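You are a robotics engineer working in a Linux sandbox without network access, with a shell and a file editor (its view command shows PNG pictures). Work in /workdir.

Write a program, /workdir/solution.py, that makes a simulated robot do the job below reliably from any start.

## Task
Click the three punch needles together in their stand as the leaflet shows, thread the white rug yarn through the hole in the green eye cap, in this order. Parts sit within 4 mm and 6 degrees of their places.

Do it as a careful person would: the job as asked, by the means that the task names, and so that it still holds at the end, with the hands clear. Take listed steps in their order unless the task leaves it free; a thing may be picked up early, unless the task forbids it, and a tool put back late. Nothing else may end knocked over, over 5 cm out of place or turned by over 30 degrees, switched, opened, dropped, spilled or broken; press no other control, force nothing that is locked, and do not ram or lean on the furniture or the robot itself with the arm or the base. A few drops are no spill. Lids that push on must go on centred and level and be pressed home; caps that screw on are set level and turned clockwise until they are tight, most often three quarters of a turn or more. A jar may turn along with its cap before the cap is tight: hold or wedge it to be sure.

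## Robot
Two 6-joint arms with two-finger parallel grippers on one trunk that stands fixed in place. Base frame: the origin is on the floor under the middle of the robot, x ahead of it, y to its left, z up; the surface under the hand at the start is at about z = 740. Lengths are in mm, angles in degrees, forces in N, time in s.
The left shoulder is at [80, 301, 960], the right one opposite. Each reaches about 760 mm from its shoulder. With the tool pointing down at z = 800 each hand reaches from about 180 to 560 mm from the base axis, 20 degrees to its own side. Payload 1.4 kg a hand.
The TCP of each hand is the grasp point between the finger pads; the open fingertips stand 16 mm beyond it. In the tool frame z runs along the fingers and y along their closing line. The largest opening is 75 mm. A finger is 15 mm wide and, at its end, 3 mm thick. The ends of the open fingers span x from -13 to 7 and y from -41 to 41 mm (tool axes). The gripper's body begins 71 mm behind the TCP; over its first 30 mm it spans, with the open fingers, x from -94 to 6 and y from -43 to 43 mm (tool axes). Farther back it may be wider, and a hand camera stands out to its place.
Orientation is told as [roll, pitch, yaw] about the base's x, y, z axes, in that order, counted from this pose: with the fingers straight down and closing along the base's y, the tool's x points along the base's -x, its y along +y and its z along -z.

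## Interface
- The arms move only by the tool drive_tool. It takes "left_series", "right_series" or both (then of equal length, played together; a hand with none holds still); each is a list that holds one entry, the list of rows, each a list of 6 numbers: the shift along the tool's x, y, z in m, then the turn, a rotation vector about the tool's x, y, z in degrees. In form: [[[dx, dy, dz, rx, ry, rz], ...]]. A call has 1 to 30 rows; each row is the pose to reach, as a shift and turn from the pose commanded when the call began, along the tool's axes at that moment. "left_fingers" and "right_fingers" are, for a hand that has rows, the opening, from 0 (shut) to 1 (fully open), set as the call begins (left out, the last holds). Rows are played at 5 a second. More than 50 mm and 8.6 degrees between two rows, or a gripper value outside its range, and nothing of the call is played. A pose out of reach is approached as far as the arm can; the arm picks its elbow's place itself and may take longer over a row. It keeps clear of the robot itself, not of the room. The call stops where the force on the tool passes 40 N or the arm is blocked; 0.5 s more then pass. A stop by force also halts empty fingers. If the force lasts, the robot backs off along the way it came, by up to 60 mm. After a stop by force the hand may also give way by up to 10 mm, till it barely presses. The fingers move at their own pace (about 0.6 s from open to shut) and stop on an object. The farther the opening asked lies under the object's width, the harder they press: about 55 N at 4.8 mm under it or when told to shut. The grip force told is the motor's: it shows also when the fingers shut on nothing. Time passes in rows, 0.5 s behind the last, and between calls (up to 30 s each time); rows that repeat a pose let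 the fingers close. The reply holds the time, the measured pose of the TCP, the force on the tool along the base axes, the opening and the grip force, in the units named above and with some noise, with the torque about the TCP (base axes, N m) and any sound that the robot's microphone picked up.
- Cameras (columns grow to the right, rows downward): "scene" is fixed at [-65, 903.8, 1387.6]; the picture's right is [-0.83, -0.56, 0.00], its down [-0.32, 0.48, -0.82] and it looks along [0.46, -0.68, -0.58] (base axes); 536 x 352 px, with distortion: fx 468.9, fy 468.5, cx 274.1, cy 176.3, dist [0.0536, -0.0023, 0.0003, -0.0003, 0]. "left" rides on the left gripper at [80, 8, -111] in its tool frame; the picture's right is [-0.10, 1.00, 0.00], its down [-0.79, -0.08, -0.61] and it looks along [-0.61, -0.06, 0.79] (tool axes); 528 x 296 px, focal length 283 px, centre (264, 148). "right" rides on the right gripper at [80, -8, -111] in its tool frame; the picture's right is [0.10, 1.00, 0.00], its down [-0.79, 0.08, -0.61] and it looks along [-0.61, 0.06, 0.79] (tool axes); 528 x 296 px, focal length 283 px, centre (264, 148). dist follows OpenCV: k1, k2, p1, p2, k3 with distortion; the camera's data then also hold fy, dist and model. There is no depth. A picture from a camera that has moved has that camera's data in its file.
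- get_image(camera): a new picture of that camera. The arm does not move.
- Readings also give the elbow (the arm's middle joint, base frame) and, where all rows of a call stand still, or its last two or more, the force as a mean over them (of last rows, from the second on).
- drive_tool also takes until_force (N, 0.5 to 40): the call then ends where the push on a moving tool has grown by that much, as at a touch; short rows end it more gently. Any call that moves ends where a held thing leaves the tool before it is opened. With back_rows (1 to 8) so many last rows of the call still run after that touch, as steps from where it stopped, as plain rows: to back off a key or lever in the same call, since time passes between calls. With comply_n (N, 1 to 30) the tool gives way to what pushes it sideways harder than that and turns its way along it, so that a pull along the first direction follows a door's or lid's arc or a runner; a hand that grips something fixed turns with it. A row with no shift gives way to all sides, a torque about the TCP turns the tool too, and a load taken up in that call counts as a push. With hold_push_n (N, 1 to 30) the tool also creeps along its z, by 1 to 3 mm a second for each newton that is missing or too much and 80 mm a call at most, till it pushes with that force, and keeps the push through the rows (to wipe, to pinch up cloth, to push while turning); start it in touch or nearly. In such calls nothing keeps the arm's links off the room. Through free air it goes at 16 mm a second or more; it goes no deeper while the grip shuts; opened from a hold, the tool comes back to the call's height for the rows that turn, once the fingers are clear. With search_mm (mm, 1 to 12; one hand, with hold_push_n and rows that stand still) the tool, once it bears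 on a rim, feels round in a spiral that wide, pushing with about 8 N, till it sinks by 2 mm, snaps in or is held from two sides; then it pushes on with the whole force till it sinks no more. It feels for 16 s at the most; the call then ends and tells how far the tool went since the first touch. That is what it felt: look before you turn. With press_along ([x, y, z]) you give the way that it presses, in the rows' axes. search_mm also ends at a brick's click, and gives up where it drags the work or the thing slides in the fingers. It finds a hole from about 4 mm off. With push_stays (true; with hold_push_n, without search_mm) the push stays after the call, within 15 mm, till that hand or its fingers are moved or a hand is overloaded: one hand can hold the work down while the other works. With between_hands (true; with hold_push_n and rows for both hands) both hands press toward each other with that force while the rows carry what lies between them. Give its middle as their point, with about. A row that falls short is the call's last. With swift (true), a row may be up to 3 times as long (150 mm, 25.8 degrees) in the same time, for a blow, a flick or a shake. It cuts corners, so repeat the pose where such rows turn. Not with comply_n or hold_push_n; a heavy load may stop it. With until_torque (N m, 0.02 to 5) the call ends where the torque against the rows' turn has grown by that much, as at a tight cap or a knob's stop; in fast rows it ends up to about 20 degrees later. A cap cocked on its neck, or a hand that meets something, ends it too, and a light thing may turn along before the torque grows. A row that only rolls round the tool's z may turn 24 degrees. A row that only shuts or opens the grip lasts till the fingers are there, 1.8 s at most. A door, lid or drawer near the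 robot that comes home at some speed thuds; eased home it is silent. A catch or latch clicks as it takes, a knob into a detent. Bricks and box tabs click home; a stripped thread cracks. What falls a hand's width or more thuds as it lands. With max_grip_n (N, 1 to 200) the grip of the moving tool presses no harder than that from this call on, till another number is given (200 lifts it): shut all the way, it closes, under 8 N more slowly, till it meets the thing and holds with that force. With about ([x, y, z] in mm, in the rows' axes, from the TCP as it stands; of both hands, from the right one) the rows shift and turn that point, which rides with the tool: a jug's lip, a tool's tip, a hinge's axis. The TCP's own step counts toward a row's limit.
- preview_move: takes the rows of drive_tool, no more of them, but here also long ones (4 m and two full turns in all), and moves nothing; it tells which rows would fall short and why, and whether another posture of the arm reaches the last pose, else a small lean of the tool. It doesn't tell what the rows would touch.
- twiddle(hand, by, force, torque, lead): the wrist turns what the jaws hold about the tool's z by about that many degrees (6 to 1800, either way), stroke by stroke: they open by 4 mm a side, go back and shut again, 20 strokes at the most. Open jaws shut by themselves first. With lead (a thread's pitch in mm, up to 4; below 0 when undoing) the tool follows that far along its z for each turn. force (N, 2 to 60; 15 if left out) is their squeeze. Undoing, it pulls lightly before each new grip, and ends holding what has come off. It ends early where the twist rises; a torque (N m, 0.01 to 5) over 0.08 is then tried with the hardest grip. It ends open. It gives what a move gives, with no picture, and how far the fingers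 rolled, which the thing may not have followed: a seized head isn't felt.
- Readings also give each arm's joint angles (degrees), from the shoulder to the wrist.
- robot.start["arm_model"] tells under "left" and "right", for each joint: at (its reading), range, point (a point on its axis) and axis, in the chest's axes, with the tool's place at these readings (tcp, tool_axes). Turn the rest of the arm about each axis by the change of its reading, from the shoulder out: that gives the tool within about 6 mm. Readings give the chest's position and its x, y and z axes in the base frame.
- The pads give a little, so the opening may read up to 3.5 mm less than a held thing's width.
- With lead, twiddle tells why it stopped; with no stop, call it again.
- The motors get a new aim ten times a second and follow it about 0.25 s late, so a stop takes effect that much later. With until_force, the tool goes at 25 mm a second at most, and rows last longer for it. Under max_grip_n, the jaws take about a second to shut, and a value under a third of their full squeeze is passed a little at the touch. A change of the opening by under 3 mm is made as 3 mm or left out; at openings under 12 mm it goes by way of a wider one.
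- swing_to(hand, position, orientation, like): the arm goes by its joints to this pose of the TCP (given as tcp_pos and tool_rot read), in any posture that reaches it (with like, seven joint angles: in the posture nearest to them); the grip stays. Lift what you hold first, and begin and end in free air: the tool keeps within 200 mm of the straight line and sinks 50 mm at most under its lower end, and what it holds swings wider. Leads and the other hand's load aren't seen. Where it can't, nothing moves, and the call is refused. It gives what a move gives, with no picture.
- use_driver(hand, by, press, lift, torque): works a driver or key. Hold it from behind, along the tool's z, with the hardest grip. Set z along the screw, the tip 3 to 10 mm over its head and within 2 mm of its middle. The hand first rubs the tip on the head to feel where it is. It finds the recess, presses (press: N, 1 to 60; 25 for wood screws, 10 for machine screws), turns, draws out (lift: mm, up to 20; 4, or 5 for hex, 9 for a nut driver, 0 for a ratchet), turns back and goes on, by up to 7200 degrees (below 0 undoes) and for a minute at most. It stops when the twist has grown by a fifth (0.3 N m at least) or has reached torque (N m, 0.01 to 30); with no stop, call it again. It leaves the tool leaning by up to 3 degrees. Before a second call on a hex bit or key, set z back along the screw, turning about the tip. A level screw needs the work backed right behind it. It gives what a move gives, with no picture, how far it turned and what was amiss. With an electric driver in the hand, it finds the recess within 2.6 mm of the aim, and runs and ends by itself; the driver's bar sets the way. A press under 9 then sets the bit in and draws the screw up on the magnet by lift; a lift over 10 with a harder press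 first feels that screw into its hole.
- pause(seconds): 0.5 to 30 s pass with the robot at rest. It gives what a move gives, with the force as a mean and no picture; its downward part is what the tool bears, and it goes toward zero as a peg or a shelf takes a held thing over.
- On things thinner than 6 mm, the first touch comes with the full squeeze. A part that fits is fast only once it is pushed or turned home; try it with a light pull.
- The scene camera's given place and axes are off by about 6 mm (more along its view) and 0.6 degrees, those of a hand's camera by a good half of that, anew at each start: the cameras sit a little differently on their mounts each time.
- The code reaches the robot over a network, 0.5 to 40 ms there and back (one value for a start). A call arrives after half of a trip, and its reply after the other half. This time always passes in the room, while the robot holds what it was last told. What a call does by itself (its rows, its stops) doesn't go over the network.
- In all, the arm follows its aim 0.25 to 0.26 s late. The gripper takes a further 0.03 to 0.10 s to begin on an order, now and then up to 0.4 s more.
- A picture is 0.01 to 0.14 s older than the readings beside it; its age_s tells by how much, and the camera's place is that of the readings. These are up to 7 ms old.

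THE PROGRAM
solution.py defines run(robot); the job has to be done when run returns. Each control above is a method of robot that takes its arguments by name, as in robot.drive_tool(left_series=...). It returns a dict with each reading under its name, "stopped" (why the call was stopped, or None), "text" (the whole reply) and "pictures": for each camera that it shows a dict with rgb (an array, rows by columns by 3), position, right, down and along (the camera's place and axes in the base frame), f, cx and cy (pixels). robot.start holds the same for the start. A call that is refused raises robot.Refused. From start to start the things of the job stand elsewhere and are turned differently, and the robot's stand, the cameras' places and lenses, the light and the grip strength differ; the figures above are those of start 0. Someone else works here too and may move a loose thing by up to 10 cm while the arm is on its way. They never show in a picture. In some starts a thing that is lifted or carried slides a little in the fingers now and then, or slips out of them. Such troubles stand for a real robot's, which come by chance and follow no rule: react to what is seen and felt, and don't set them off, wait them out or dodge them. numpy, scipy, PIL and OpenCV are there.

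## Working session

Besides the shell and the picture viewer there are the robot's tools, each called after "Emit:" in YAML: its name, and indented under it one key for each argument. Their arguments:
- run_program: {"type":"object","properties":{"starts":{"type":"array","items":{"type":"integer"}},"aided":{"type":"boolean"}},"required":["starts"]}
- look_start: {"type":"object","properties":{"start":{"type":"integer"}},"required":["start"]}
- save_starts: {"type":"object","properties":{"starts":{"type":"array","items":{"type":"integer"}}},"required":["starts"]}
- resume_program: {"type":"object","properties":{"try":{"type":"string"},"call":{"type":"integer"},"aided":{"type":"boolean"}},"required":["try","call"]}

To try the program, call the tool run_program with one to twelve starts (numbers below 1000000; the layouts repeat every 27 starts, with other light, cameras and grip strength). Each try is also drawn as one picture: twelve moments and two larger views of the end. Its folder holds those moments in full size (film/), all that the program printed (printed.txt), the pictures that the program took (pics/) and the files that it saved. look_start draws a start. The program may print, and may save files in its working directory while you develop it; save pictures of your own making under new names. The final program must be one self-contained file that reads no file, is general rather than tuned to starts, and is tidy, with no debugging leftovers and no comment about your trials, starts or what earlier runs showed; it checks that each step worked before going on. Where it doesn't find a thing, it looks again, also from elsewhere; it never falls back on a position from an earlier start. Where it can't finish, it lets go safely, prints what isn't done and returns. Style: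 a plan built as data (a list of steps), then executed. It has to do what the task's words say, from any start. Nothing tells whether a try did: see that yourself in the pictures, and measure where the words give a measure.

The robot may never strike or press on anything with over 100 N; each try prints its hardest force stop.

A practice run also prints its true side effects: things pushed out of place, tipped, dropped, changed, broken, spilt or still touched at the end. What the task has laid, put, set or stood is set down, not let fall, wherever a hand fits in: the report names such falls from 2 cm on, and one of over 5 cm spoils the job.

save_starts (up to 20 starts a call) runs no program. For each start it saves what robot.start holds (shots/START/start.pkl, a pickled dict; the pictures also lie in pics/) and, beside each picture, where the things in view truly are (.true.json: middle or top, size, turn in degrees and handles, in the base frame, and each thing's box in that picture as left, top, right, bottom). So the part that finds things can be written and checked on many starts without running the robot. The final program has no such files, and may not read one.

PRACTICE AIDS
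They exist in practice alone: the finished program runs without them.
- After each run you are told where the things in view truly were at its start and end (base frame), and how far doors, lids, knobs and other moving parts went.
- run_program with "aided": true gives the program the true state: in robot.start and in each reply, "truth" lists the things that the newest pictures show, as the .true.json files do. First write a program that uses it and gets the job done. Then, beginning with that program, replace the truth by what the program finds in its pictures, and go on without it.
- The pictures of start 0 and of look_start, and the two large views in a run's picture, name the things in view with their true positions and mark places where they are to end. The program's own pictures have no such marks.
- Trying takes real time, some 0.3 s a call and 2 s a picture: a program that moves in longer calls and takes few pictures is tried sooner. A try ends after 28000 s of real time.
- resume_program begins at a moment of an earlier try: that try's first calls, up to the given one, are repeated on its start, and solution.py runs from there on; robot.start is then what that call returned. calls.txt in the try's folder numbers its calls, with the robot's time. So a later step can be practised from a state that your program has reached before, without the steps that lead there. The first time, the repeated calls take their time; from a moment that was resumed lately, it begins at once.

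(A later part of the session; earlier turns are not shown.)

```bash
cd /workdir && cat src/p0*.py src/p1*.py src/p2*.py
```

```text
"""Click three punch needles together in their stand and thread the green one."""

import itertools
import math
from dataclasses import dataclass, replace

import cv2
import numpy as np
from scipy import ndimage
from scipy.linalg import block_diag
from scipy.sparse.csgraph import dijkstra
from scipy.spatial import ConvexHull
from scipy.spatial.transform import Rotation
# ---------------------------------------------------------------- geometry

TABLE = 740.0
UP = np.array([0.0, 0.0, 1.0])
HANDS = ("left", "right")
SIDE = {"left": 1, "right": -1}
OTHER = {"left": "right", "right": "left"}
TOOL_DOWN = np.diag([-1.0, 1.0, -1.0])
JOINT_LOW = np.array([-148.0, -88, 2, -88, 2, -118])
JOINT_HIGH = np.array([173.0, 118, 175, 88, 178, 118])
UPPER_ARM, FOREARM, WRIST_DROP = 264.0, np.array([245.0, 0, 60]), 74.0
WRIST_TO_TCP = np.array([44.0, 0, 166.3])


def unit(v):
    v = np.asarray(v, float)
    return v / np.maximum(np.linalg.norm(v, axis=-1, keepdims=True), 1e-12)


def norm(v):
    return np.linalg.norm(v, axis=-1)


def wrap(angle, period=360.0):
    return (angle + period / 2) % period - period / 2


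def about(axis, degrees):
    """Rotation matrices about the base's x (0), y (1) or z (2)."""
    a = np.radians(np.asarray(degrees, float))
    i, j = (axis + 1) % 3, (axis + 2) % 3
    R = np.zeros(a.shape + (3, 3))
    R[..., axis, axis] = 1
    R[..., i, i] = R[..., j, j] = np.cos(a)
    R[..., j, i] = np.sin(a)
    R[..., i, j] = -np.sin(a)
    return R


def turn(rotvec):
    """Rotation matrices of rotation vectors in degrees."""
    v = np.radians(rotvec)
    angle = norm(v)[..., None, None] + 1e-12
    K = np.cross(np.eye(3), v[..., None, :]) / angle
    return np.eye(3) + np.sin(angle) * K + (1 - np.cos(angle)) * (K @ K)


def turn_of(R):
    flat = Rotation.from_matrix(R.reshape(-1, 3, 3)).as_rotvec()
    return np.degrees(flat).reshape(R.shape[:-1])


def turn_onto(a, b):
    """The shortest rotation that takes direction a to direction b."""
    a, b = unit(a), unit(b)
    axis = np.cross(a, b)
    return turn(unit(axis) * math.degrees(math.atan2(norm(axis), a @ b)))


def angle_between(a, b):
    return np.degrees(np.arccos(np.clip(np.sum(unit(a) * unit(b), -1), -1, 1)))


def heading(degrees):
    a = np.radians(degrees)
    return np.stack([np.cos(a), np.sin(a), np.zeros_like(a)], -1)


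def bearing(v):
    return np.degrees(np.arctan2(v[..., 1], v[..., 0]))


def frame_along(axis):
    """Rotations whose z is the given axis and whose x is level."""
    z = unit(axis)
    x = unit(np.cross(UP, z + [0, -1e-9, 0]))
    return np.stack([x, np.cross(z, x), z], -1)


def pose(R, p):
    R, p = np.asarray(R, float), np.asarray(p, float)
    T = np.zeros(np.broadcast_shapes(R.shape[:-2], p.shape[:-1]) + (4, 4))
    T[..., :3, :3], T[..., :3, 3], T[..., 3, 3] = R, p, 1
    return T


def rot(T):
    return T[..., :3, :3]


def pos(T):
    return T[..., :3, 3]


def spin(R, v):
    return (R @ np.asarray(v, float)[..., None])[..., 0]


def inverse(T):
    Rt = np.swapaxes(rot(T), -1, -2)
    return pose(Rt, -spin(Rt, pos(T)))


def carry(T, points):
    """Points (n, 3) or a point (3,) taken through one pose or a stack of them."""
    points = np.asarray(points, float)
    if points.ndim == 1:
        return spin(rot(T), points) + pos(T)
    return points @ np.swapaxes(rot(T), -1, -2) + pos(T)[..., None, :]


def shifted(T, v):
    return pose(rot(T), pos(T) + v)


def rolled(place, degrees):
    return place @ pose(about(2, degrees), np.zeros(3))


def nudge(v):
    """The pose of a six-vector: shift in mm, rotation vector in degrees."""
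    v = np.asarray(v, float)
    return pose(turn(v[..., 3:]), v[..., :3])


def offset_of(reference, T):
    """The six-vector that nudges reference into T."""
    D = inverse(reference) @ T
    return np.concatenate([pos(D), turn_of(rot(D))], -1)


def at(x=0.0, y=0.0, z=0.0):
    return pose(np.eye(3), [x, y, z])


def blend(A, B, fractions):
    """Poses on the straight way from A to B."""
    f = np.asarray(fractions, float)[:, None]
    return pose(rot(A) @ turn(f * turn_of(rot(A).T @ rot(B))), pos(A) + f * (pos(B) - pos(A)))


def told_rotation(roll_pitch_yaw):
    return Rotation.from_euler("xyz", roll_pitch_yaw, degrees=True).as_matrix() @ TOOL_DOWN


def arm_base(hand):
    return np.array([60.0, 300.0 * SIDE[hand], 960.0])


def arm_chain(hand, q):
    """Shoulder, elbow, wrist pitch joint, wrist centre, wrist frame and tool pose."""
    q, s = np.asarray(q, float), SIDE[hand]
    plane = about(2, -s * q[..., 0])
    shoulder = arm_base(hand) + spin(plane, [20.0, 0, 0])
    elbow = shoulder + spin(plane @ about(1, q[..., 1]), UPPER_ARM * UP)
    pitch = elbow + spin(plane @ about(1, q[..., 1] + q[..., 2] - 90), FOREARM)
    link = plane @ about(1, q[..., 1] + q[..., 2] + q[..., 3] - 180)
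    wrist = pitch - spin(link, WRIST_DROP * UP)
    R = link @ about(0, s * (q[..., 4] - 90)) @ about(2, s * q[..., 5]) @ TOOL_DOWN
    return shoulder, elbow, pitch, wrist, link, pose(R, wrist + spin(R, WRIST_TO_TCP))


def forward(hand, q):
    return arm_chain(hand, q)[-1]


def jacobian(hand, q):
    """Tool shift (m) and turn (rad) in base axes for each radian of each joint."""
    T, moved = forward(hand, q), forward(hand, q + 0.01 * np.eye(6))
    change = np.hstack([(pos(moved) - pos(T)) / 1000, np.radians(turn_of(rot(moved) @ rot(T).T))])
    return change.T / np.radians(0.01)


def weight_torques(hand, q):
    """The torque of the arm's own weight on each joint, N m."""
    shoulder, elbow, pitch, wrist, link, tool = arm_chain(hand, q)
    masses = [(1.47, (shoulder + elbow) / 2), (0.98, (elbow + pitch) / 2),
              (0.47, (pitch + wrist) / 2 + 20 * link[..., :, 0]), (0.4, wrist), (0.7, carry(tool, [-40, 0, -100]))]
    axes = [link[..., :, 1]] * 3 + [SIDE[hand] * link[..., :, 0], -SIDE[hand] * tool[..., :3, 2]]
    torques = [np.zeros(np.shape(q)[:-1])]
    for j, (axis, origin) in enumerate(zip(axes, (shoulder, elbow, pitch, wrist, wrist))):
        lever = sum(mass * (place - origin) for mass, place in masses[j:])
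        torques.append(9.81e-3 * (axis[..., 1] * lever[..., 0] - axis[..., 0] * lever[..., 1]))
    return np.stack(torques, -1)


def solve_joints(hand, T):
    """Joint angles for tool poses, elbow up; NaN where the pose is out of reach."""
    s = SIDE[hand]
    w = pos(T) - spin(rot(T), WRIST_TO_TCP) - arm_base(hand)
    azimuth = bearing(w)
    M = about(2, -azimuth) @ rot(T) @ TOOL_DOWN
    pitch = np.arctan2(M[..., 0, 2], M[..., 2, 2])
    pitch = np.where(pitch > 2.2, pitch - 2 * np.pi, pitch)
    side = np.degrees(-np.arcsin(np.clip(M[..., 1, 2], -1, 1)))
    roll = np.degrees(np.arctan2(M[..., 1, 0], M[..., 1, 1]))
    out = np.hypot(w[..., 0], w[..., 1]) - 20 + WRIST_DROP * np.sin(pitch)
    high = w[..., 2] + WRIST_DROP * np.cos(pitch)
    fore = norm(FOREARM)
    c = (out**2 + high**2 - UPPER_ARM**2 - fore**2) / (2 * UPPER_ARM * fore)
    bend = np.arccos(np.where(np.abs(c) <= 1, c, np.nan))
    q2 = np.degrees(np.arctan2(out, high) - np.arctan2(fore * np.sin(bend), UPPER_ARM + fore * np.cos(bend)))
    q3 = np.degrees(bend + math.atan2(FOREARM[2], FOREARM[0]))
    return np.stack([-s * azimuth, q2, q3, np.degrees(pitch) + 180 - q2 - q3, 90 + s * side, s * roll], -1)


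def joint_room(q):
    """Degrees left to the nearest joint limit or to a stretched or folded wrist or elbow."""
    low = np.maximum(JOINT_LOW, [-110, -60, 26, -88, 8, -118])
    high = np.minimum(JOINT_HIGH, [110, 118, 170, 88, 172, 118])
    return np.nan_to_num(np.minimum(q - low, high - q).min(-1), nan=-99.0)
# ---------------------------------------------------------------- clearance

@dataclass
class Box:
    place: np.ndarray
    size: np.ndarray

    def distance(self, points):
        d = np.abs((points - pos(self.place)) @ rot(self.place)) - np.asarray(self.size) / 2
        return norm(np.maximum(d, 0)) + np.minimum(d.max(-1), 0)

    def bounds(self):
        return pos(self.place), norm(np.asarray(self.size)) / 2


@dataclass
class Rod:
    start: np.ndarray
    end: np.ndarray
    radius: float

    def distance(self, points):
        along = self.end - self.start
        t = np.clip((points - self.start) @ along / max(along @ along, 1e-9), 0, 1)
        return norm(points - self.start - t[..., None] * along) - self.radius

    def bounds(self):
        return (self.start + self.end) / 2, norm(self.end - self.start) / 2 + self.radius


@dataclass
class Lathe:
    """A stack of cylinders (low, high, radius) about the z of its place."""
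    place: np.ndarray
    stages: np.ndarray

    def distance(self, points):
        local = (points - pos(self.place)) @ rot(self.place)
        low, high, radius = self.stages.T
        out = np.hypot(local[..., :1], local[..., 1:2]) - radius
        along = np.maximum(low - local[..., 2:], local[..., 2:] - high)
        return (np.hypot(np.maximum(out, 0), np.maximum(along, 0)) + np.minimum(np.maximum(out, along), 0)).min(-1)

    def bounds(self):
        return pos(self.place), math.hypot(np.abs(self.stages[:, :2]).max(), self.stages[:, 2].max())


FINGER_SECTIONS = (  # z, least and greatest x, thickness
    (15.2, -8.3, 5.8, 2.6), (9, -12.5, 6.3, 3.4), (1, -18, 6.8, 4.4), (-7, -23, 7.3, 5.4), (-15, -28, 7.6, 6.5),
    (-26, -36, 7.6, 11.3), (-40, -46, 7.6, 17.3), (-52, -66, 7.6, 22), (-62, -94, 7.6, 23))


def gripper_balls(hand, gap):
    """Balls (x, y, z, radius) that outline the gripper in its tool frame."""
    balls = []
    for z, back, front, thick in FINGER_SECTIONS:
        for x in np.linspace(back, front, 2 + int((front - back) / (10 if z > -20 else 20))):
            balls += [(x, s * (gap / 2 + y), z, 0) for s in (-1, 1) for y in (0, thick)]
    for x, y in itertools.product((-82, -57, -31, -6), (-31, -10, 10, 31)):
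        balls += [(x, y, -74, 13), (x, y, -88, 13)]
    balls += [(-44, 0, z, 31) for z in (-115, -145, -175)]
    balls += [(x, 8 * SIDE[hand], -115, 7) for x in (0, 20, 40, 60)]
    balls += [(88, 8 * SIDE[hand], -121, 22)]
    return np.array(balls, float)


def link_balls(hand, q):
    """Centres and radii of balls that outline the arm's links, from the wrist to the shoulder."""
    shoulder, elbow, pitch, wrist, link, _ = arm_chain(hand, q)
    centres = [wrist + spin(link, [x, 0, 0]) for x in (45.0, 75.0)] + [wrist, (wrist + pitch) / 2, pitch]
    centres += [pitch + f * (elbow - pitch) for f in (0.2, 0.4, 0.6, 0.8, 1)]
    centres += [shoulder + f * (elbow - shoulder) for f in (0.75, 0.5)]
    return np.stack(centres, -2), np.array([42.0, 42, 38, 38, 46, 42, 42, 44, 50, 60, 45, 45])


def arm_shapes(hand, q, tool, gap):
    """An arm as an obstacle to the other one."""
    shoulder, elbow, pitch, wrist, link, _ = arm_chain(hand, q)
    camera = carry(tool, [88, 8 * SIDE[hand], -121])
    return [Rod(shoulder, elbow, 55), Rod(elbow, pitch, 56), Rod(pitch, wrist, 46),
            Rod(wrist, wrist + spin(link, [70.0, 0, 0]), 46), Rod(wrist, carry(tool, [-44, 0, -120]), 33),
            Rod(carry(tool, [-20, 0, -115]), camera, 8), Rod(camera, camera, 22)] + finger_boxes(tool, gap)


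def finger_boxes(tool, gap):
    boxes = [Box(tool @ at(-44, 0, -80), np.array([100, max(86, gap + 46), 38]))]
    for (z0, *_), (z1, back, front, thick) in zip(FINGER_SECTIONS, FINGER_SECTIONS[1:]):
        size = np.array([front - back, gap + 2 * thick, z0 - z1])
        boxes.append(Box(tool @ at((back + front) / 2, 0, (z0 + z1) / 2), size))
    return boxes


TRUNK = [Box(at(z=817), np.array([320.0, 870, 66])), *(Rod(arm_base(hand) - 120 * UP, arm_base(hand), 50) for hand in HANDS)]


def clearance(points, radii, obstacles, reach=60.0):
    """Distance of each ball to the obstacles, up to reach."""
    flat = points.reshape(-1, 3)
    room, sizes = np.full(len(flat), float(reach)), np.resize(radii, len(flat))
    squares = np.sum(flat**2, -1)
    for shape in obstacles:
        centre, size = shape.bounds()
        near = squares - 2 * flat @ centre + centre @ centre < (size + reach + sizes) ** 2
        if near.any():
            room[near] = np.minimum(room[near], shape.distance(flat[near]) - sizes[near])
    return room.reshape(points.shape[:-1])


def body_room(hand, q, balls):
    """How far an arm with these balls at its hand stays from the robot's trunk and its own upper arm."""
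    shoulder, elbow, *_, tool = arm_chain(hand, q)
    links, radii = link_balls(hand, q)
    balls = balls[(balls[:, 3] > 0) | (np.arange(len(balls)) % 5 == 0)]
    points, radii = np.concatenate([carry(tool, balls[:, :3]), links[..., :-2, :]], -2), np.append(balls[:, 3], radii[:-2])
    way, along = (points - shoulder[..., None, :])[..., :-6, :], unit(elbow - shoulder)[..., None, :]
    beside = norm(way - np.clip(np.sum(way * along, -1, keepdims=True), 0, UPPER_ARM) * along) - radii[:-6] - 55
    return np.minimum(clearance(points, radii, TRUNK, 30).min(-1), beside.min(-1))
```

```bash
cd /workdir && cat src/p3*.py src/p4*.py
```

```text
# ---------------------------------------------------------------- pictures and outlines

COLOURS = ("red", "blue", "green")
TINT_MIX = {"red": (1, -1.75, 0.75), "green": (-0.7, 1, -0.3), "blue": (-0.74, -0.26, 1),
            "grey": (-1, 0, 1), "black": (-1, -0.3, 0.5), "bright": (0.4, 0.4, 0.2)}
TINT_LEVEL = {"red": 0.30, "green": 0.16, "blue": 0.22}
EDGE_NOISE, EDGE_SHIFT, EDGE_SWELL = 0.45, 0.12, 0.35


def tint(rgb, colour):
    """How far a pixel departs from wood toward a colour; linear in the pixel."""
    return rgb @ np.array(TINT_MIX[colour], np.float32)


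def lookup(image, pixels):
    """Values of an image at fractional pixels."""
    flat = np.asarray(pixels, np.float32).reshape(-1, 2)
    padded = np.zeros((-(-len(flat) // 256) * 256, 2), np.float32)
    padded[:len(flat)] = flat
    values = cv2.remap(image, padded.reshape(-1, 256, 2), None, cv2.INTER_LINEAR, borderMode=cv2.BORDER_REPLICATE)
    return values.reshape((len(padded),) + image.shape[2:])[:len(flat)].reshape(np.shape(pixels)[:-1] + image.shape[2:])


class Picture:
    """One camera picture with its lens; camera axes are right, down, along."""

    def __init__(self, data, camera):
        self.camera = camera
        self.rgb = np.asarray(data["rgb"], np.float32)
        self.f = np.array([data["f"], data.get("fy", data["f"])], float)
        self.centre = np.array([data["cx"], data["cy"]], float) - 0.5
        if "dist" in data:
            K = np.array([[self.f[0], 0, self.centre[0]], [0, self.f[1], self.centre[1]], [0, 0, 1]])
            self.rgb = cv2.undistort(self.rgb, K, np.array(data["dist"], float))
        u, _, vt = np.linalg.svd(np.column_stack([data["right"], data["down"], data["along"]]))
        self.told = pose(u @ vt, data["position"])
        self.place = self.told
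        self.size = np.array(self.rgb.shape[1::-1])
        self.postures, self.gap, self.screens, self.maps = {}, 0.0, [], {}
        self.found, self.missed = {}, []

    def pixel(self, points):
        """Pixels of points in the camera's frame."""
        return points[..., :2] / np.maximum(points[..., 2:], 1.0) * self.f + self.centre

    def local(self, points):
        return (points - pos(self.place)) @ rot(self.place)

    def project(self, points):
        return self.pixel(self.local(points))

    def ray(self, pixels):
        """Unit directions in the base frame."""
        xy = (np.asarray(pixels, float) - self.centre) / self.f
        return unit(np.concatenate([xy, np.ones_like(xy[..., :1])], -1)) @ rot(self.place).T

    def on_level(self, pixels, height):
        d, eye = self.ray(pixels), pos(self.place)
        return eye + d * ((height - eye[2]) / np.minimum(d[..., 2], -1e-3))[..., None]

    def shows(self, points, margin=2.0):
        """Which points are in the picture and not behind the camera's own gripper."""
        points = self.local(points)
        uv = self.pixel(points)
        seen = (points[..., 2] > 20) & (uv > margin).all(-1) & (uv < self.size - 1 - margin).all(-1)
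        for planes in self.screens:
            seen &= ~behind(planes, points)
        return seen

    def likeness(self, colour):
        """For each pixel, from 0 to 1, how much it looks like a colour."""
        if colour not in self.maps:
            rgb = cv2.GaussianBlur(self.rgb, (0, 0), 0.6)
            bright = rgb.max(-1) + 25
            share = tint(rgb, colour) / bright
            if colour == "grey":
                around = cv2.medianBlur(np.clip(-255 * share, 25, 255).astype(np.uint8), 21) / np.float32(255)
                value = 1.25 * (1 - (rgb.max(-1) - rgb.min(-1)) / bright / around)
            elif colour == "black":
                value = (150 - bright) / 50
            elif colour == "bright":
                value = (rgb.min(-1) - 60) / 100
            else:
                if colour == "red":
                    share = np.minimum(share, 1.5 * (rgb[..., 0] - rgb[..., 2]) / bright)
                value = share / TINT_LEVEL[colour] / 2
            self.maps[colour] = np.clip(value, 0, 1).astype(np.float32)
        return self.maps[colour]

    def sample(self, colour, points):
        return lookup(self.likeness(colour), self.project(points))

    def blobs(self, colour):
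        """Centre and area of each patch of a colour."""
        mask = cv2.morphologyEx((self.likeness(colour) > 0.5).astype(np.uint8), cv2.MORPH_CLOSE, np.ones((3, 3)))
        count, _, stats, centres = cv2.connectedComponentsWithStats(mask)
        return [(centres[i], stats[i, 4]) for i in range(1, count) if stats[i, 4] >= 8]


def behind(planes, points):
    """Whether the lines from the origin to the points pass through a convex body."""
    rate = points @ planes[:, :3].T
    limit = -planes[:, 3] / np.where(np.abs(rate) < 1e-9, 1e-9, rate)
    return np.where(rate < 0, limit, 0).max(-1) < np.minimum(np.where(rate >= 0, limit, 1).min(-1), 1)


def gripper_screens(mount, gap):
    """The fingers and their rail as convex bodies in the frame of their camera."""
    finger = np.array([(6.5, 0, 16), (-9, 0, 16), (6.5, 3.2, 16), (-9, 3.2, 16), (-43, 0, -35), (8, 0, -48),
                       (8, 21.5, -48), (-50, 18, -42), (-94, 0, -63), (-94, 23, -63), (8, 0, -63), (8, 23, -63)])
    bodies = [(finger + [0, gap / 2 - 0.3, 0]) * [1, side, 1] for side in (-1, 1)]
    bodies.append(np.array(list(itertools.product((-94, 9), (-max(44, gap / 2 + 24), max(44, gap / 2 + 24)), (-57, -95)))))
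    return [np.unique(ConvexHull(carry(inverse(mount), body)).equations.round(5), axis=0) for body in bodies]


def hidden_by(shapes, eye, points):
    """Which points have one of the shapes between them and the eye."""
    hidden = np.zeros(len(points), bool)
    if len(points):
        way = unit(eye - points)
        samples = points[:, None] + way[:, None] * np.geomspace(2, 220, 26)[:, None]
        for shape in shapes:
            centre, size = shape.bounds()
            along = np.maximum(np.sum((centre - points) * way, -1), 0)
            near = norm(points + along[:, None] * way - centre) < size
            if near.any():
                hidden[near] |= shape.distance(samples[near]).min(-1) < -0.4
    return hidden


@dataclass
class Drum:
    """A coloured cylinder about a thing's z: solid, a band, a rod, a flat disc or a hole in one."""
    colour: str
    low: float
    high: float
    radius: float
    kind: str = "solid"
    at: tuple = (0.0, 0.0)
    slants: tuple = (0, 180)  # the angles from its axis under which its outline can be relied on

    def outline(self, eye):
        """Points and tangents of the colour's border seen from eye, and points inside it."""
        origin = np.array([*self.at, 0.0])
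        eye = eye - origin
        facing = math.degrees(math.atan2(eye[1], eye[0]))
        half = math.degrees(math.acos(min(1.0, self.radius / max(math.hypot(eye[0], eye[1]), 1e-6))))
        angles = facing + np.arange(-174.0, 180, 12)
        front = np.abs(angles - facing) < half
        points, tangents = [np.zeros((0, 3))], [np.zeros((0, 3))]
        for z, sign in ((self.high, 1), (self.low, -1)):
            if self.kind in ("disc", "hole"):
                keep = np.full(len(angles), sign > 0)
            elif self.kind == "solid" and sign * (eye[2] - z) > 0:
                keep = ~front
            else:
                keep = front & (self.kind != "rod")
            points.append(heading(angles[keep]) * self.radius + z * UP)
            tangents.append(heading(angles[keep] + 90))
        if self.high - self.low > 2 and half > 15:
            heights = np.linspace(self.low, self.high, 2 + max(2, int((self.high - self.low) / 2.2)))[1:-1]
            for side in (-half, half):
                points.append(heading(facing + side) * self.radius + heights[:, None] * UP)
                tangents.append(np.tile(UP, (len(heights), 1)))
        count = None if self.slants[0] <= angle_between(eye, UP) <= self.slants[1] else 0
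        points, tangents = np.vstack(points)[:count], np.vstack(tangents)[:count]
        inside = np.where(tangents[:, 2:] > 0, points * UP, (self.low + self.high) / 2 * UP)
        if self.kind == "band":
            inside += 0.9 * points * [1, 1, 0] * (tangents[:, 2:] == 0)
        if self.kind == "hole":
            inside = 2 * points - inside
        return points + origin, tangents, inside + origin

    def patches(self):
        """Middles of small patches of the surface, and their normals times their areas."""
        ring = heading(np.arange(0, 360, 90 if self.kind == "rod" else 30))
        count = max(1, round((self.high - self.low) / 4))
        heights = self.low + (np.arange(count) + 0.5) * (self.high - self.low) / count
        points = [ring * self.radius * (0.3 if self.kind == "rod" else 1) + z * UP for z in heights]
        areas = [ring * 2 * np.pi * self.radius * (self.high - self.low) / count / len(ring)] * count
        for (z, sign), share in itertools.product(((self.high, 1), (self.low, -1)), (0.5, 0.87)):
            if self.kind == "solid":
                points.append(ring * self.radius * share + z * UP)
                areas.append(np.tile(sign * UP * np.pi * self.radius**2 / 2 / len(ring), (len(ring), 1)))
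        return np.vstack(points), np.vstack(areas)


@dataclass
class Seam:
    """A fixed piece of outline."""
    colour: str
    points: np.ndarray
    tangents: np.ndarray
    inside: np.ndarray

    def outline(self, eye):
        return self.points, self.tangents, self.inside


def finger_seam(gap):
    """The edges of the two fingers that their camera sees against the table, in the tool frame."""
    tip, heel, pad = (5.6, 0, 14.9), (-8.1, 0, 14.9), (-41.2, 0, -35)
    outer, kink, root = (5.6, 2.35, 14.9), (7.6, 6.1, -14.4), (7.4, 20.5, -48)
    lines = [(outer, kink, 6, (0, -1, 0)), (kink, root, 10, (0, -1, 0)), (tip, outer, 2, (0, 0, -1))]
    if gap > 30:
        lines += [(tip, heel, 3, (0, 1, -1)), (heel, pad, 12, (0, 1, 0))]
    rows = []
    for side, (a, b, count, inward) in itertools.product((-1, 1), lines):
        way = np.subtract(b, a)
        for point in a + np.linspace(0, 1, count + 2)[1:-1, None] * way + [0, gap / 2, 0]:
            rows.append(np.array([point, unit(way), point + inward]) * [1, side, 1])
    return Seam("black", *np.swapaxes(rows, 0, 1))


def steepest_fall(profiles, steps, span):
    """Where each profile falls most steeply, to a fraction of a pixel, and by how much."""
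    smooth = ndimage.gaussian_filter1d(profiles, 1.2, axis=1, mode="nearest")
    fall = -np.gradient(smooth, axis=1)
    score = np.where(np.abs(steps) <= span, fall * (1 - 0.3 * (steps / span) ** 2), -1e9)
    peak = score.argmax(1)
    rows = np.arange(len(peak))[:, None]
    near = np.clip(peak[:, None] + np.arange(-4, 5), 0, len(steps) - 1)
    weight = np.maximum(fall[rows, near] - 0.35 * fall[rows, peak[:, None]], 0) + 1e-9
    where = np.sum(weight * steps[near], 1) / weight.sum(1)
    return where, smooth[rows[:, 0], near[:, 0]] - smooth[rows[:, 0], near[:, -1]]


class Edges:
    """Where one picture shows the outline of a thing, looked for within span pixels of a guessed place."""

    def __init__(self, picture, place, pieces, span, shapes=()):
        self.picture = picture
        outlines = [piece.outline(carry(inverse(place), pos(picture.place))) for piece in pieces]
        points, tangents, inside = (np.vstack(part) for part in zip(*outlines))
        owner = np.repeat(np.arange(len(pieces)), [len(outline[0]) for outline in outlines])
        beside = carry(place, points + 1.2 * unit(points - inside))
        seen = picture.shows(carry(place, points), 3) & picture.shows(beside, 1)
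        seen[seen] = ~hidden_by(shapes, pos(picture.place), carry(place, points[seen]))
        points, tangents, inside, owner = points[seen], tangents[seen], inside[seen], owner[seen]
        uv = picture.project(carry(place, points))
        normals = unit(picture.project(carry(place, points + 0.1 * tangents)) - uv)[:, ::-1] * [1, -1]
        normals *= np.sign(np.sum(normals * (uv - picture.project(carry(place, inside))), -1))[:, None]
        steps = np.arange(-span - 3, span + 3.01, 0.5)
        where, good = np.zeros(len(uv)), np.zeros(len(uv), bool)
        for k in np.unique(owner):
            own, colour = owner == k, pieces[k].colour
            rgb = lookup(picture.rgb, uv[own, None] + steps[:, None] * normals[own, None])
            where[own], drop = steepest_fall(tint(rgb, colour), steps, span)
            within = uv[own, None] + (where[own, None, None] - [[0.7], [2]]) * normals[own, None]
            good[own] = ((drop > 4 + 0.07 * lookup(picture.rgb, within[:, 1]).max(-1))
                         & (lookup(picture.likeness(colour), within).max(-1) > 0.25))
        self.looked = len(points)
        self.points, self.normals, self.owner = points[good], normals[good], np.eye(len(pieces))[owner[good]]
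        self.offsets = (np.sum(uv * normals, -1) + where)[good]

    def misses(self, place):
        return np.sum(self.picture.project(carry(place, self.points)) * self.normals, -1) - self.offsets

    def hits(self, place):
        return int(np.sum(np.abs(self.misses(place)) < 1.1))

    def equations(self, place, scale):
        """Information and pull on a nudge of the thing; errors common to its edges are allowed for."""
        relative = inverse(self.picture.place) @ place
        X, miss = carry(relative, self.points), self.misses(place)
        slope = self.normals * self.picture.f / X[:, 2:]
        slope = np.column_stack([slope, -np.sum(slope * X[:, :2], -1) / X[:, 2]]) @ rot(relative)
        J = np.hstack([slope, np.radians(np.cross(self.points, slope)),
                       EDGE_SHIFT * self.normals, EDGE_SWELL * self.owner])
        weight = 1 / (1 + (miss / scale) ** 2) ** 2 / EDGE_NOISE**2
        H, g = J.T @ (J * weight[:, None]), -J.T @ (weight * miss)
        gain = H[:6, 6:] @ np.linalg.inv(H[6:, 6:] + np.eye(len(g) - 6))
        return H[:6, :6] - gain @ H[6:, :6], g[:6] - gain @ g[6:]


def information(*spreads):
    return np.diag(1 / np.square(np.array(spreads, float)))


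def fit_outline(trace, guess, prior, spans):
    """Refine a place; trace(place, span) gives a list of Edges and prior is the information on the guess."""
    place, traced = guess, []
    for span in spans:
        traced = trace(place, span)
        for scale in (span, max(span / 2, 1.2), max(span / 3, 1.2)):
            H, g = (sum(part) for part in zip(*(edges.equations(place, scale) for edges in traced)))
            place = place @ nudge(np.linalg.solve(H + prior, g - prior @ offset_of(guess, place)))
    return place, traced


class Sighting:
    """A thing's pose in a camera's frame as one picture tells it."""

    def __init__(self, edges, place):
        H, g = edges.equations(place, 1.2)
        values, vectors = np.linalg.eigh(H)
        values = np.sqrt(np.maximum(values, 1e-7))
        self.root, self.aim = (vectors * values).T, vectors.T @ g / values
        self.relative = inverse(edges.picture.place) @ place
        self.hits, self.looked = edges.hits(place), edges.looked

    def residuals(self, relative):
        return offset_of(self.relative, relative) @ self.root.T - self.aim
# ---------------------------------------------------------------- the things of the job

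STAND_SIZE = np.array([240.0, 90.0, 46.0])
STAND_TOP = TABLE + STAND_SIZE[2]
BLOCK_SIZE = np.array([160.0, 48.0, 40.0])
HOLES = {"red": (-75.0, 8.0), "blue": (0.0, 8.0), "green": (75.0, 8.0)}
NEEDLE = {"red": 27.0, "blue": 31.0, "green": 34.0}
KINDS = ("point", "handle", "cap")
EYE_CENTRE, EYE_RADIUS = 13.0, 5.5


@dataclass
class Thing:
    """A rigid thing: what the cameras look for and the room it takes; its z is up when assembled."""
    name: str
    kind: str
    colour: str
    drums: list
    stages: np.ndarray = None

    def shape(self, place):
        if self.stages is None:
            return Box(place @ at(z=-STAND_SIZE[2] / 2), STAND_SIZE)
        return Lathe(place, self.stages)

    def middles(self):
        return np.array([(*drum.at, (drum.low + drum.high) / 2) for drum in self.drums])

    def trace(self, picture, place, span, shapes=()):
        own = [] if self.stages is None else [Lathe(place, self.stages + [0.4, -0.4, -0.8])]
        return Edges(picture, place, self.drums, span, [*shapes, *own])

    def lowest(self, place):
        """The height of its lowest point."""
        rise = place[..., 2, 2, None]
        low, high, radius = self.stages.T
        return place[..., 2, 3] + (np.minimum(low * rise, high * rise) - radius * np.sqrt(1.000001 - rise**2)).min(-1)


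def make_part(kind, colour):
    if kind == "point":
        tip = -7 - NEEDLE[colour]
        drums = [Drum(colour, -6.8, 6.8, 7.6), Drum("grey", tip + 2, -8, 1.5, "rod"), Drum("grey", 8, 16, 3, "rod")]
        stages = [(tip, -7, 1.5), (-7, 7, 8), (7, 17, 3)]
    elif kind == "handle":
        drums = [Drum(colour, -6.5, 9.5, 9.8, "band"), Drum(colour, -36.5, -32.3, 14.4, "band")]
        stages = [(-45, -40, 7), (-40, -36.5, 11), (-36.5, -32.3, 14.4), (-32.3, -26, 11), (-26, -6.5, 8.6),
                  (-6.5, 9.5, 9.8), (9.5, 31, 8.4), (31, 38, 11.5), (38, 45, 5)]
    else:
        drums = [Drum(colour, -6.5, 6.5, 11.8)]
        stages = [(-6.5, 6.5, 12), (6.5, 19.5, 1.5)]
    return Thing(f"{colour} {kind}", kind, colour, drums, np.array(stages, float))


PARTS = {part.name: part for part in (make_part(kind, colour) for kind in KINDS for colour in COLOURS)}
STAND = Thing("stand", "stand", "", [Drum(colour, 0, 0, radius, kind, HOLES[colour]) for colour in COLOURS
                                     for radius, kind in ((18, "disc"), (9, "hole"))])
THINGS = {"stand": STAND, **PARTS}


def part_balls(part, place):
    """Balls that cover a part."""
    balls = []
    for low, high, radius in part.stages:
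        inset = min(radius, (high - low) / 2)
        for z in np.linspace(low + inset, high - inset, 1 + int((high - low) / 7)):
            if radius < 1.6 * inset:
                balls.append((0, 0, z, radius))
            else:
                balls += [(*heading(a)[:2] * (radius - inset), z, inset) for a in range(0, 360, 45)]
    balls = np.array(balls, float)
    return np.column_stack([carry(place, balls[:, :3]), balls[:, 3]])


def eye_roll(picture, place):
    """The roll that turns a cap's x along the hole of its eye, and how plainly the picture shows that."""
    rgb = cv2.GaussianBlur(picture.rgb, (0, 0), 0.5)
    steel = np.clip(1.2 - 2.2 * (rgb.max(-1) - rgb.min(-1)) / (rgb.max(-1) + 25), 0, 1)
    ring = EYE_CENTRE * UP + EYE_RADIUS * heading(np.arange(-50.0, 231, 10))[:, [2, 0, 1]]
    rolls, shifts = np.arange(-90.0, 90, 2), np.array(list(itertools.product(np.linspace(-1.2, 1.2, 5), repeat=2)))
    on, left, right = (lookup(steel, picture.project(carry(rolled(place, rolls), ring + [side, 0, 0]))
                              + shifts[:, None, None]).mean(-1) for side in (0, -2.6, 2.6))
    scores = ndimage.gaussian_filter1d((on - (left + right) / 4).max(0), 1.5, mode="wrap")
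    return rolls[scores.argmax()], scores.max() - np.median(scores)
```

```bash
cd /workdir && cat src/p5*.py src/p6*.py
```

```text
# ---------------------------------------------------------------- estimating where everything is

ARM_ERRORS = {  # mean and spread of what makes a tool lie off its reading
    "base": ((0, 0, -3, 0, -0.9, 0), (12, 5, 5, 0.5, 0.5, 0.5)),
    "zero": ((0, 0, 0, 0, 0, 0), (0.6, 0.6, 0.5, 2.6, 2, 2.6)),
    "bend": ((0, 0.03, 0.04, 0.4, 0.6, 0.07), (0.001, 0.03, 0.03, 0.25, 0.25, 0.1)),
    "flange": ((0, 0, 0, 0, 0, 0), (1, 1, 1, 0.3, 0.3, 0.3)),
    "drift": ((0, 0, 0, 0, 0, 0), (0.4, 0.4, 0.4, 0.08, 0.08, 0.08)),
}
SCENE_SPREAD = (8, 8, 12, 0.8, 0.8, 0.8)


class Belief:
    """One Gaussian over the errors of the arms and the scene camera and the places of the things."""

    def __init__(self, scene_told, mounts):
        self.mean, self.cov = np.zeros(0), np.zeros((0, 0))
        self.slots, self.frames, self.mounts = {}, {}, mounts
        for hand, (error, (mean, spread)) in itertools.product(HANDS, ARM_ERRORS.items()):
            self.renew((hand, error), spread, mean)
        self.put("scene", scene_told, SCENE_SPREAD)

    def renew(self, key, spread, mean=0.0):
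        if key not in self.slots:
            self.slots[key] = slice(len(self.mean), len(self.mean) + 6)
            self.mean, self.cov = np.append(self.mean, np.zeros(6)), block_diag(self.cov, np.eye(6))
        slot = self.slots[key]
        self.mean[slot] = mean
        self.cov[slot, :] = self.cov[:, slot] = 0
        self.cov[slot, slot] = np.diag(np.square(spread))

    def put(self, name, relative, spread, parent=None):
        """Start afresh on a thing, at a pose in the frame of its parent: the base, a hand or a thing."""
        self.frames[name] = parent, relative
        self.renew(name, spread)

    def loosen(self, key, spread):
        self.cov[self.slots[key], self.slots[key]] += np.diag(np.square(spread))

    def roll(self, name, degrees):
        """Turn the frame of a round thing about its own axis."""
        (parent, relative), slot, R = self.frames[name], self.slots[name], about(2, degrees)
        self.frames[name] = parent, relative @ pose(R, np.zeros(3))
        change = block_diag(R.T, R.T)
        self.mean[slot] = change @ self.mean[slot]
        self.cov[slot, :] = change @ self.cov[slot, :]
        self.cov[:, slot] = self.cov[:, slot] @ change.T

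    def travel(self, hand, degrees):
        """An arm's local error fades as it moves on."""
        keep, slot = math.exp(-degrees / 60), self.slots[hand, "drift"]
        self.mean[slot] *= keep
        self.cov[slot, :] *= keep
        self.cov[:, slot] *= keep
        self.loosen((hand, "drift"), np.multiply(ARM_ERRORS["drift"][1], math.sqrt(1 - keep**2)))

    def tool(self, hand, q, x=None):
        """The true pose of a tool at joint angles q."""
        base, zero, bend, flange, drift = ((self.mean if x is None else x)[..., self.slots[hand, error]]
                                           for error in ARM_ERRORS)
        foot = at(*arm_base(hand))
        bent = forward(hand, q + zero + bend * weight_torques(hand, q))
        return foot @ nudge(base) @ inverse(foot) @ bent @ nudge(flange + drift)

    def relative(self, name, x=None):
        return self.frames[name][1] @ nudge((self.mean if x is None else x)[..., self.slots[name]])

    def place(self, name, postures, x=None, known=None):
        known = {} if known is None else known
        if name not in known:
            if name in HANDS:
                known[name] = self.tool(name, postures[name], x)
            elif self.frames[name][0] is None:
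                known[name] = self.relative(name, x)
            else:
                known[name] = self.place(self.frames[name][0], postures, x, known) @ self.relative(name, x)
        return known[name]

    def camera(self, picture, x=None, known=None):
        return self.place(picture.camera, picture.postures, x, known) @ self.mounts.get(picture.camera, np.eye(4))

    def trials(self, x):
        return x + 1e-3 * np.vstack([np.zeros(len(x)), np.eye(len(x))])

    def spread_between(self, poses):
        """Covariance of a nudge of the first pose, given the poses of all trial states."""
        J = offset_of(poses[0], poses[1:]).T / 1e-3
        return J @ self.cov @ J.T

    def doubts(self, picture, names):
        """For each thing, the covariance of its pose as seen from the picture's camera."""
        x, known = self.trials(self.mean), {}
        back = inverse(self.camera(picture, x, known))
        return {name: self.spread_between(back @ self.place(name, picture.postures, x, known)) for name in names}

    def absorb(self, views, shake=0.3, rounds=2):
        """Take in pictures with their sightings; shake scales the error that each picture has on its own."""
        size, x = len(self.mean), self.mean.copy()
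        prior = np.linalg.inv(self.cov)
        own = shake * np.array(ARM_ERRORS["drift"][1])
        shakes = np.zeros((len(views), 6))
        for turn_number in range(rounds):
            H, g, eliminated = prior.copy(), prior @ (self.mean - x), []
            for (picture, sightings), now in zip(views, shakes):
                trial, known = self.trials(np.concatenate([x, now])), {}
                back = inverse(self.camera(picture, trial, known) @ nudge(trial[:, size:] * own))
                A, b = block_diag(np.zeros((size, size)), np.eye(6)), np.concatenate([np.zeros(size), -now])
                for name, sighting in sightings.items():
                    r = sighting.residuals(back @ self.place(name, picture.postures, trial, known))
                    J = (r[1:] - r[0]).T / 1e-3
                    weight = 1 / (1 + r[0] @ r[0] / 30) if turn_number > rounds // 2 - 1 else 1.0
                    A, b = A + weight * J.T @ J, b - weight * J.T @ r[0]
                solved = np.linalg.solve(A[size:, size:], np.column_stack([A[size:, :size], b[size:]]))
                H += A[:size, :size] - A[:size, size:] @ solved[:, :size]
                g += b[:size] - A[:size, size:] @ solved[:, size]
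                eliminated.append(solved)
            step = np.linalg.solve(H, g)
            x += step
            shakes += [solved[:, size] - solved[:, :size] @ step for solved in eliminated]
        self.mean, self.cov = x, np.linalg.inv((H + H.T) / 2)
        for (picture, _), now in zip(views, shakes):
            picture.place = self.camera(picture) @ nudge(now * own)
# ---------------------------------------------------------------- moving an arm

DEAD_BAND = np.array([0.25, 0.85, 0.48, 0.46, 0.39, 0.39])  # degrees by which friction holds a joint off its aim
PLAY = np.array([0.19, 0.06, 0.02, 0.04, 0.08, 0.08])  # degrees of slack behind the motor
SCATTER = np.array([0.12, 0.2, 0.15, 0.18, 0.12, 0.12])  # degrees by which a short step of a joint misses
STRICT, LAX = np.array([1, 1, 0.6, 0.7, 0.7, 0.5]), np.array([1, 1, 1, 0.1, 0.1, 0.1])  # weights on shift and turn
STIFFNESS = np.radians([75.0, 75, 75, 15, 11, 11])  # N m for each degree
FULL_GAP = 75.0


class Trouble(Exception):
    """A step did not work out; undone names what has to be done over because of that."""

    def __init__(self, words, undone=None):
        super().__init__(words)
        self.undone = undone


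class Arm:
    """Drives one arm along true paths, making up for the friction and slack of its joints."""

    def __init__(self, robot, hand, belief):
        self.robot, self.hand, self.belief = robot, hand, belief
        self.slack, self.snaps = np.zeros(6), 0
        self.read(robot.start)
        self.aim = self.motor.copy()
        self.opening = self.gap

    def read(self, reply):
        def reading(name):
            return reply[f"{self.hand}_{name}"]

        self.told = pose(told_rotation(reading("tool_rot")), reading("tcp_pos"))
        self.motor = np.delete(reading("joint angles"), 2)
        self.sharpen(self.told)
        self.gap = reading("finger_gap")
        self.force = np.array(reply.get(f"{self.hand}_mean force") or reading("ft_force"))
        self.torque = np.array(reading("ft_torque"))
        self.text = reply["text"]
        self.snaps += "snap" in str(reply.get("heard"))

    def sharpen(self, told):
        """A told pose gives the joint angles more finely than their own readings."""
        exact = solve_joints(self.hand, told)
        if np.all(np.abs(exact - self.motor) < 0.6):
            self.motor = exact

    @property
    def q(self):
        return self.motor - self.slack

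    @property
    def tool(self):
        return self.belief.tool(self.hand, self.q)

    def joints_for(self, T, near=None):
        """Joint angles that put the true tool at poses T; NaN where there are none."""
        q = np.broadcast_to(self.q if near is None else near, T.shape[:-2] + (6,))
        for _ in range(3):
            found = solve_joints(self.hand, T @ inverse(self.belief.tool(self.hand, q)) @ forward(self.hand, q))
            q = np.where(np.isnan(found), q, found)
        return found

    def send(self, aims, **options):
        """Play joint aims as rows."""
        before = self.motor
        moves = offset_of(forward(self.hand, self.aim), forward(self.hand, aims)) * [1e-3, 1e-3, 1e-3, 1, 1, 1]
        reply = self.robot.drive_tool(**{f"{self.hand}_series": [moves.tolist()]}, **options)
        self.read(reply)
        self.slack = np.clip(self.slack + self.motor - before, -PLAY, PLAY)
        self.belief.travel(self.hand, np.abs(self.motor - before).sum())
        self.aim = aims[-1].copy()
        if reply["stopped"] or "out of reach" in self.text:
            self.aim = self.motor.copy()
            raise Trouble(f"the {self.hand} arm stopped short: {(reply['stopped'] or 'out of reach')[:90]}")

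    def follow(self, path, free=True, **options):
        """Take the joints through a path, a row for each of its points; free says that it ends in free air."""
        for begin in range(0, len(path), 29):
            lead = np.clip(self.aim - self.q, -DEAD_BAND - PLAY, DEAD_BAND + PLAY)
            turning, run, aims = self.q, np.zeros(6), []
            for q in path[begin:begin + 29]:
                step = np.where(np.abs(q - turning) > 0.03, q - turning, 0)
                lead = np.where(step != 0, np.sign(step) * (DEAD_BAND + PLAY), lead)
                run = np.where(step * run < 0, step, run + step)
                turning = turning + step
                aims.append(turning + lead)
            self.send(np.array(aims + aims[-1:]), **options)
            self.slack = np.where(np.abs(run) > 0.6, np.sign(run) * PLAY, self.slack)
            if free and norm(self.force) < 8:
                off = self.motor + (np.abs(run) > 0.6) * np.sign(run) * DEAD_BAND - self.aim
                usual = np.where(np.abs(run) > 0.6, 0.3, DEAD_BAND + 0.3)
                self.aim += off - np.clip(off, -usual, usual)

    def paced(self, path, pace):
        """Rows along a finely divided joint path, easing in and out; pace is the longest step in mm."""
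        tools = forward(self.hand, path)
        steps = offset_of(tools[:-1], tools[1:])
        effort = np.max([norm(steps[:, :3]) / pace, norm(steps[:, 3:]) / min(5.8, 0.4 * pace),
                         np.abs(np.diff(path, axis=0)).max(-1) / 8], 0)
        done = np.concatenate([[0], np.cumsum(effort + 1e-9)])
        count = int(done[-1] + 1.5) + 1
        speed = np.minimum(1, np.minimum(np.arange(count) + 0.8, np.arange(count)[::-1] + 0.8) / 2)
        marks = np.cumsum(speed) / speed.sum() * done[-1]
        return np.column_stack([np.interp(marks, done, angles) for angles in path.T])

    def swing(self, stations, pace=32.0):
        """Go by the joints through the given postures."""
        rows, last = [], self.q
        for q in stations:
            rows.append(self.paced(np.linspace(last, q, 24), pace))
            last = q
        self.follow(np.vstack(rows))

    def slide(self, *goals, pace=12.0, **options):
        """Take the tool along straight lines through true poses."""
        rows, last = [], self.tool
        for goal in goals:
            path = self.joints_for(blend(last, goal, np.linspace(0, 1, 16)))
            if not joint_room(path[1:]).min() > -1.5:
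                raise Trouble(f"the {self.hand} arm cannot reach along that line")
            rows.append(self.paced(path, pace))
            last = goal
        self.follow(np.vstack(rows), **options)

    def miss(self, goal, point):
        """The shift of a point of the tool and the turn, in base axes, that are still missing to a true pose."""
        return np.concatenate([carry(goal, point) - carry(self.tool, point), turn_of(rot(goal) @ rot(self.tool).T)])

    def rates(self, point):
        """Shift of a point of the tool (mm) and turn (degrees) in base axes for a degree of each joint."""
        J = jacobian(self.hand, self.q)
        lever = spin(rot(self.tool), point)
        return np.vstack([np.radians(1000 * J[:3] + np.cross(J[3:].T, lever).T), J[3:]])

    def creep(self, goal, point=(0, 0, 0), weights=STRICT, rows=1):
        """One short step toward a true pose, by as few joints as will do, since each one that moves adds scatter."""
        J, miss = self.rates(point) * weights[:, None], self.miss(goal, point) * weights
        used = np.array(list(itertools.product((0, 1), repeat=6)))
        steps = np.linalg.pinv(J * used[:, None]) @ miss * used
        step = steps[np.argmin(norm(steps @ J.T - miss) ** 2 + used @ (SCATTER * norm(J.T)) ** 2)]
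        way, lead = np.sign(step), self.aim - self.motor
        lead = np.where(way * lead > 0.6 * DEAD_BAND, lead, way * DEAD_BAND)
        taut = np.where(step != 0, self.q + way * PLAY + lead, self.aim)
        if step.any():
            self.send(np.linspace(taut + step, taut, rows)[::-1])

    def settle(self, goal, point=(0, 0, 0), within=0.6, weights=STRICT):
        """Creep on until a point of the tool is where a true pose has it; each try is content with a little less."""
        for allowed in within + 0.07 * np.arange(16):
            if norm(self.miss(goal, point) * weights * [1, 1, 1, 0.6, 0.6, 0.6]) < allowed:
                break
            self.creep(goal, point, weights)

    def lean(self, force, goal, point):
        """One step toward pressing straight down with a force at a point of the tool, which keeps the goal's attitude."""
        J = self.rates(point)
        torque = np.degrees(J[:3].T @ np.clip(self.force - force * UP, -5, 5)) / 1000
        upright = np.linalg.solve(J, self.miss(goal, point) * [0, 0, 0, 0.5, 0.5, 0.5])
        aims = np.linspace(self.aim, self.aim + 0.7 * torque / STIFFNESS + upright, 4)
        self.send(aims[[1, 2, 3, 3, 3, 3]])

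    def hold_still(self, rows=3, **options):
        self.send(np.tile(self.aim, (rows, 1)), **options)

    def set_fingers(self, opening, **options):
        self.opening = opening
        self.hold_still(1, **{f"{self.hand}_fingers": float(np.clip(opening / FULL_GAP, 0, 1))}, **options)
```

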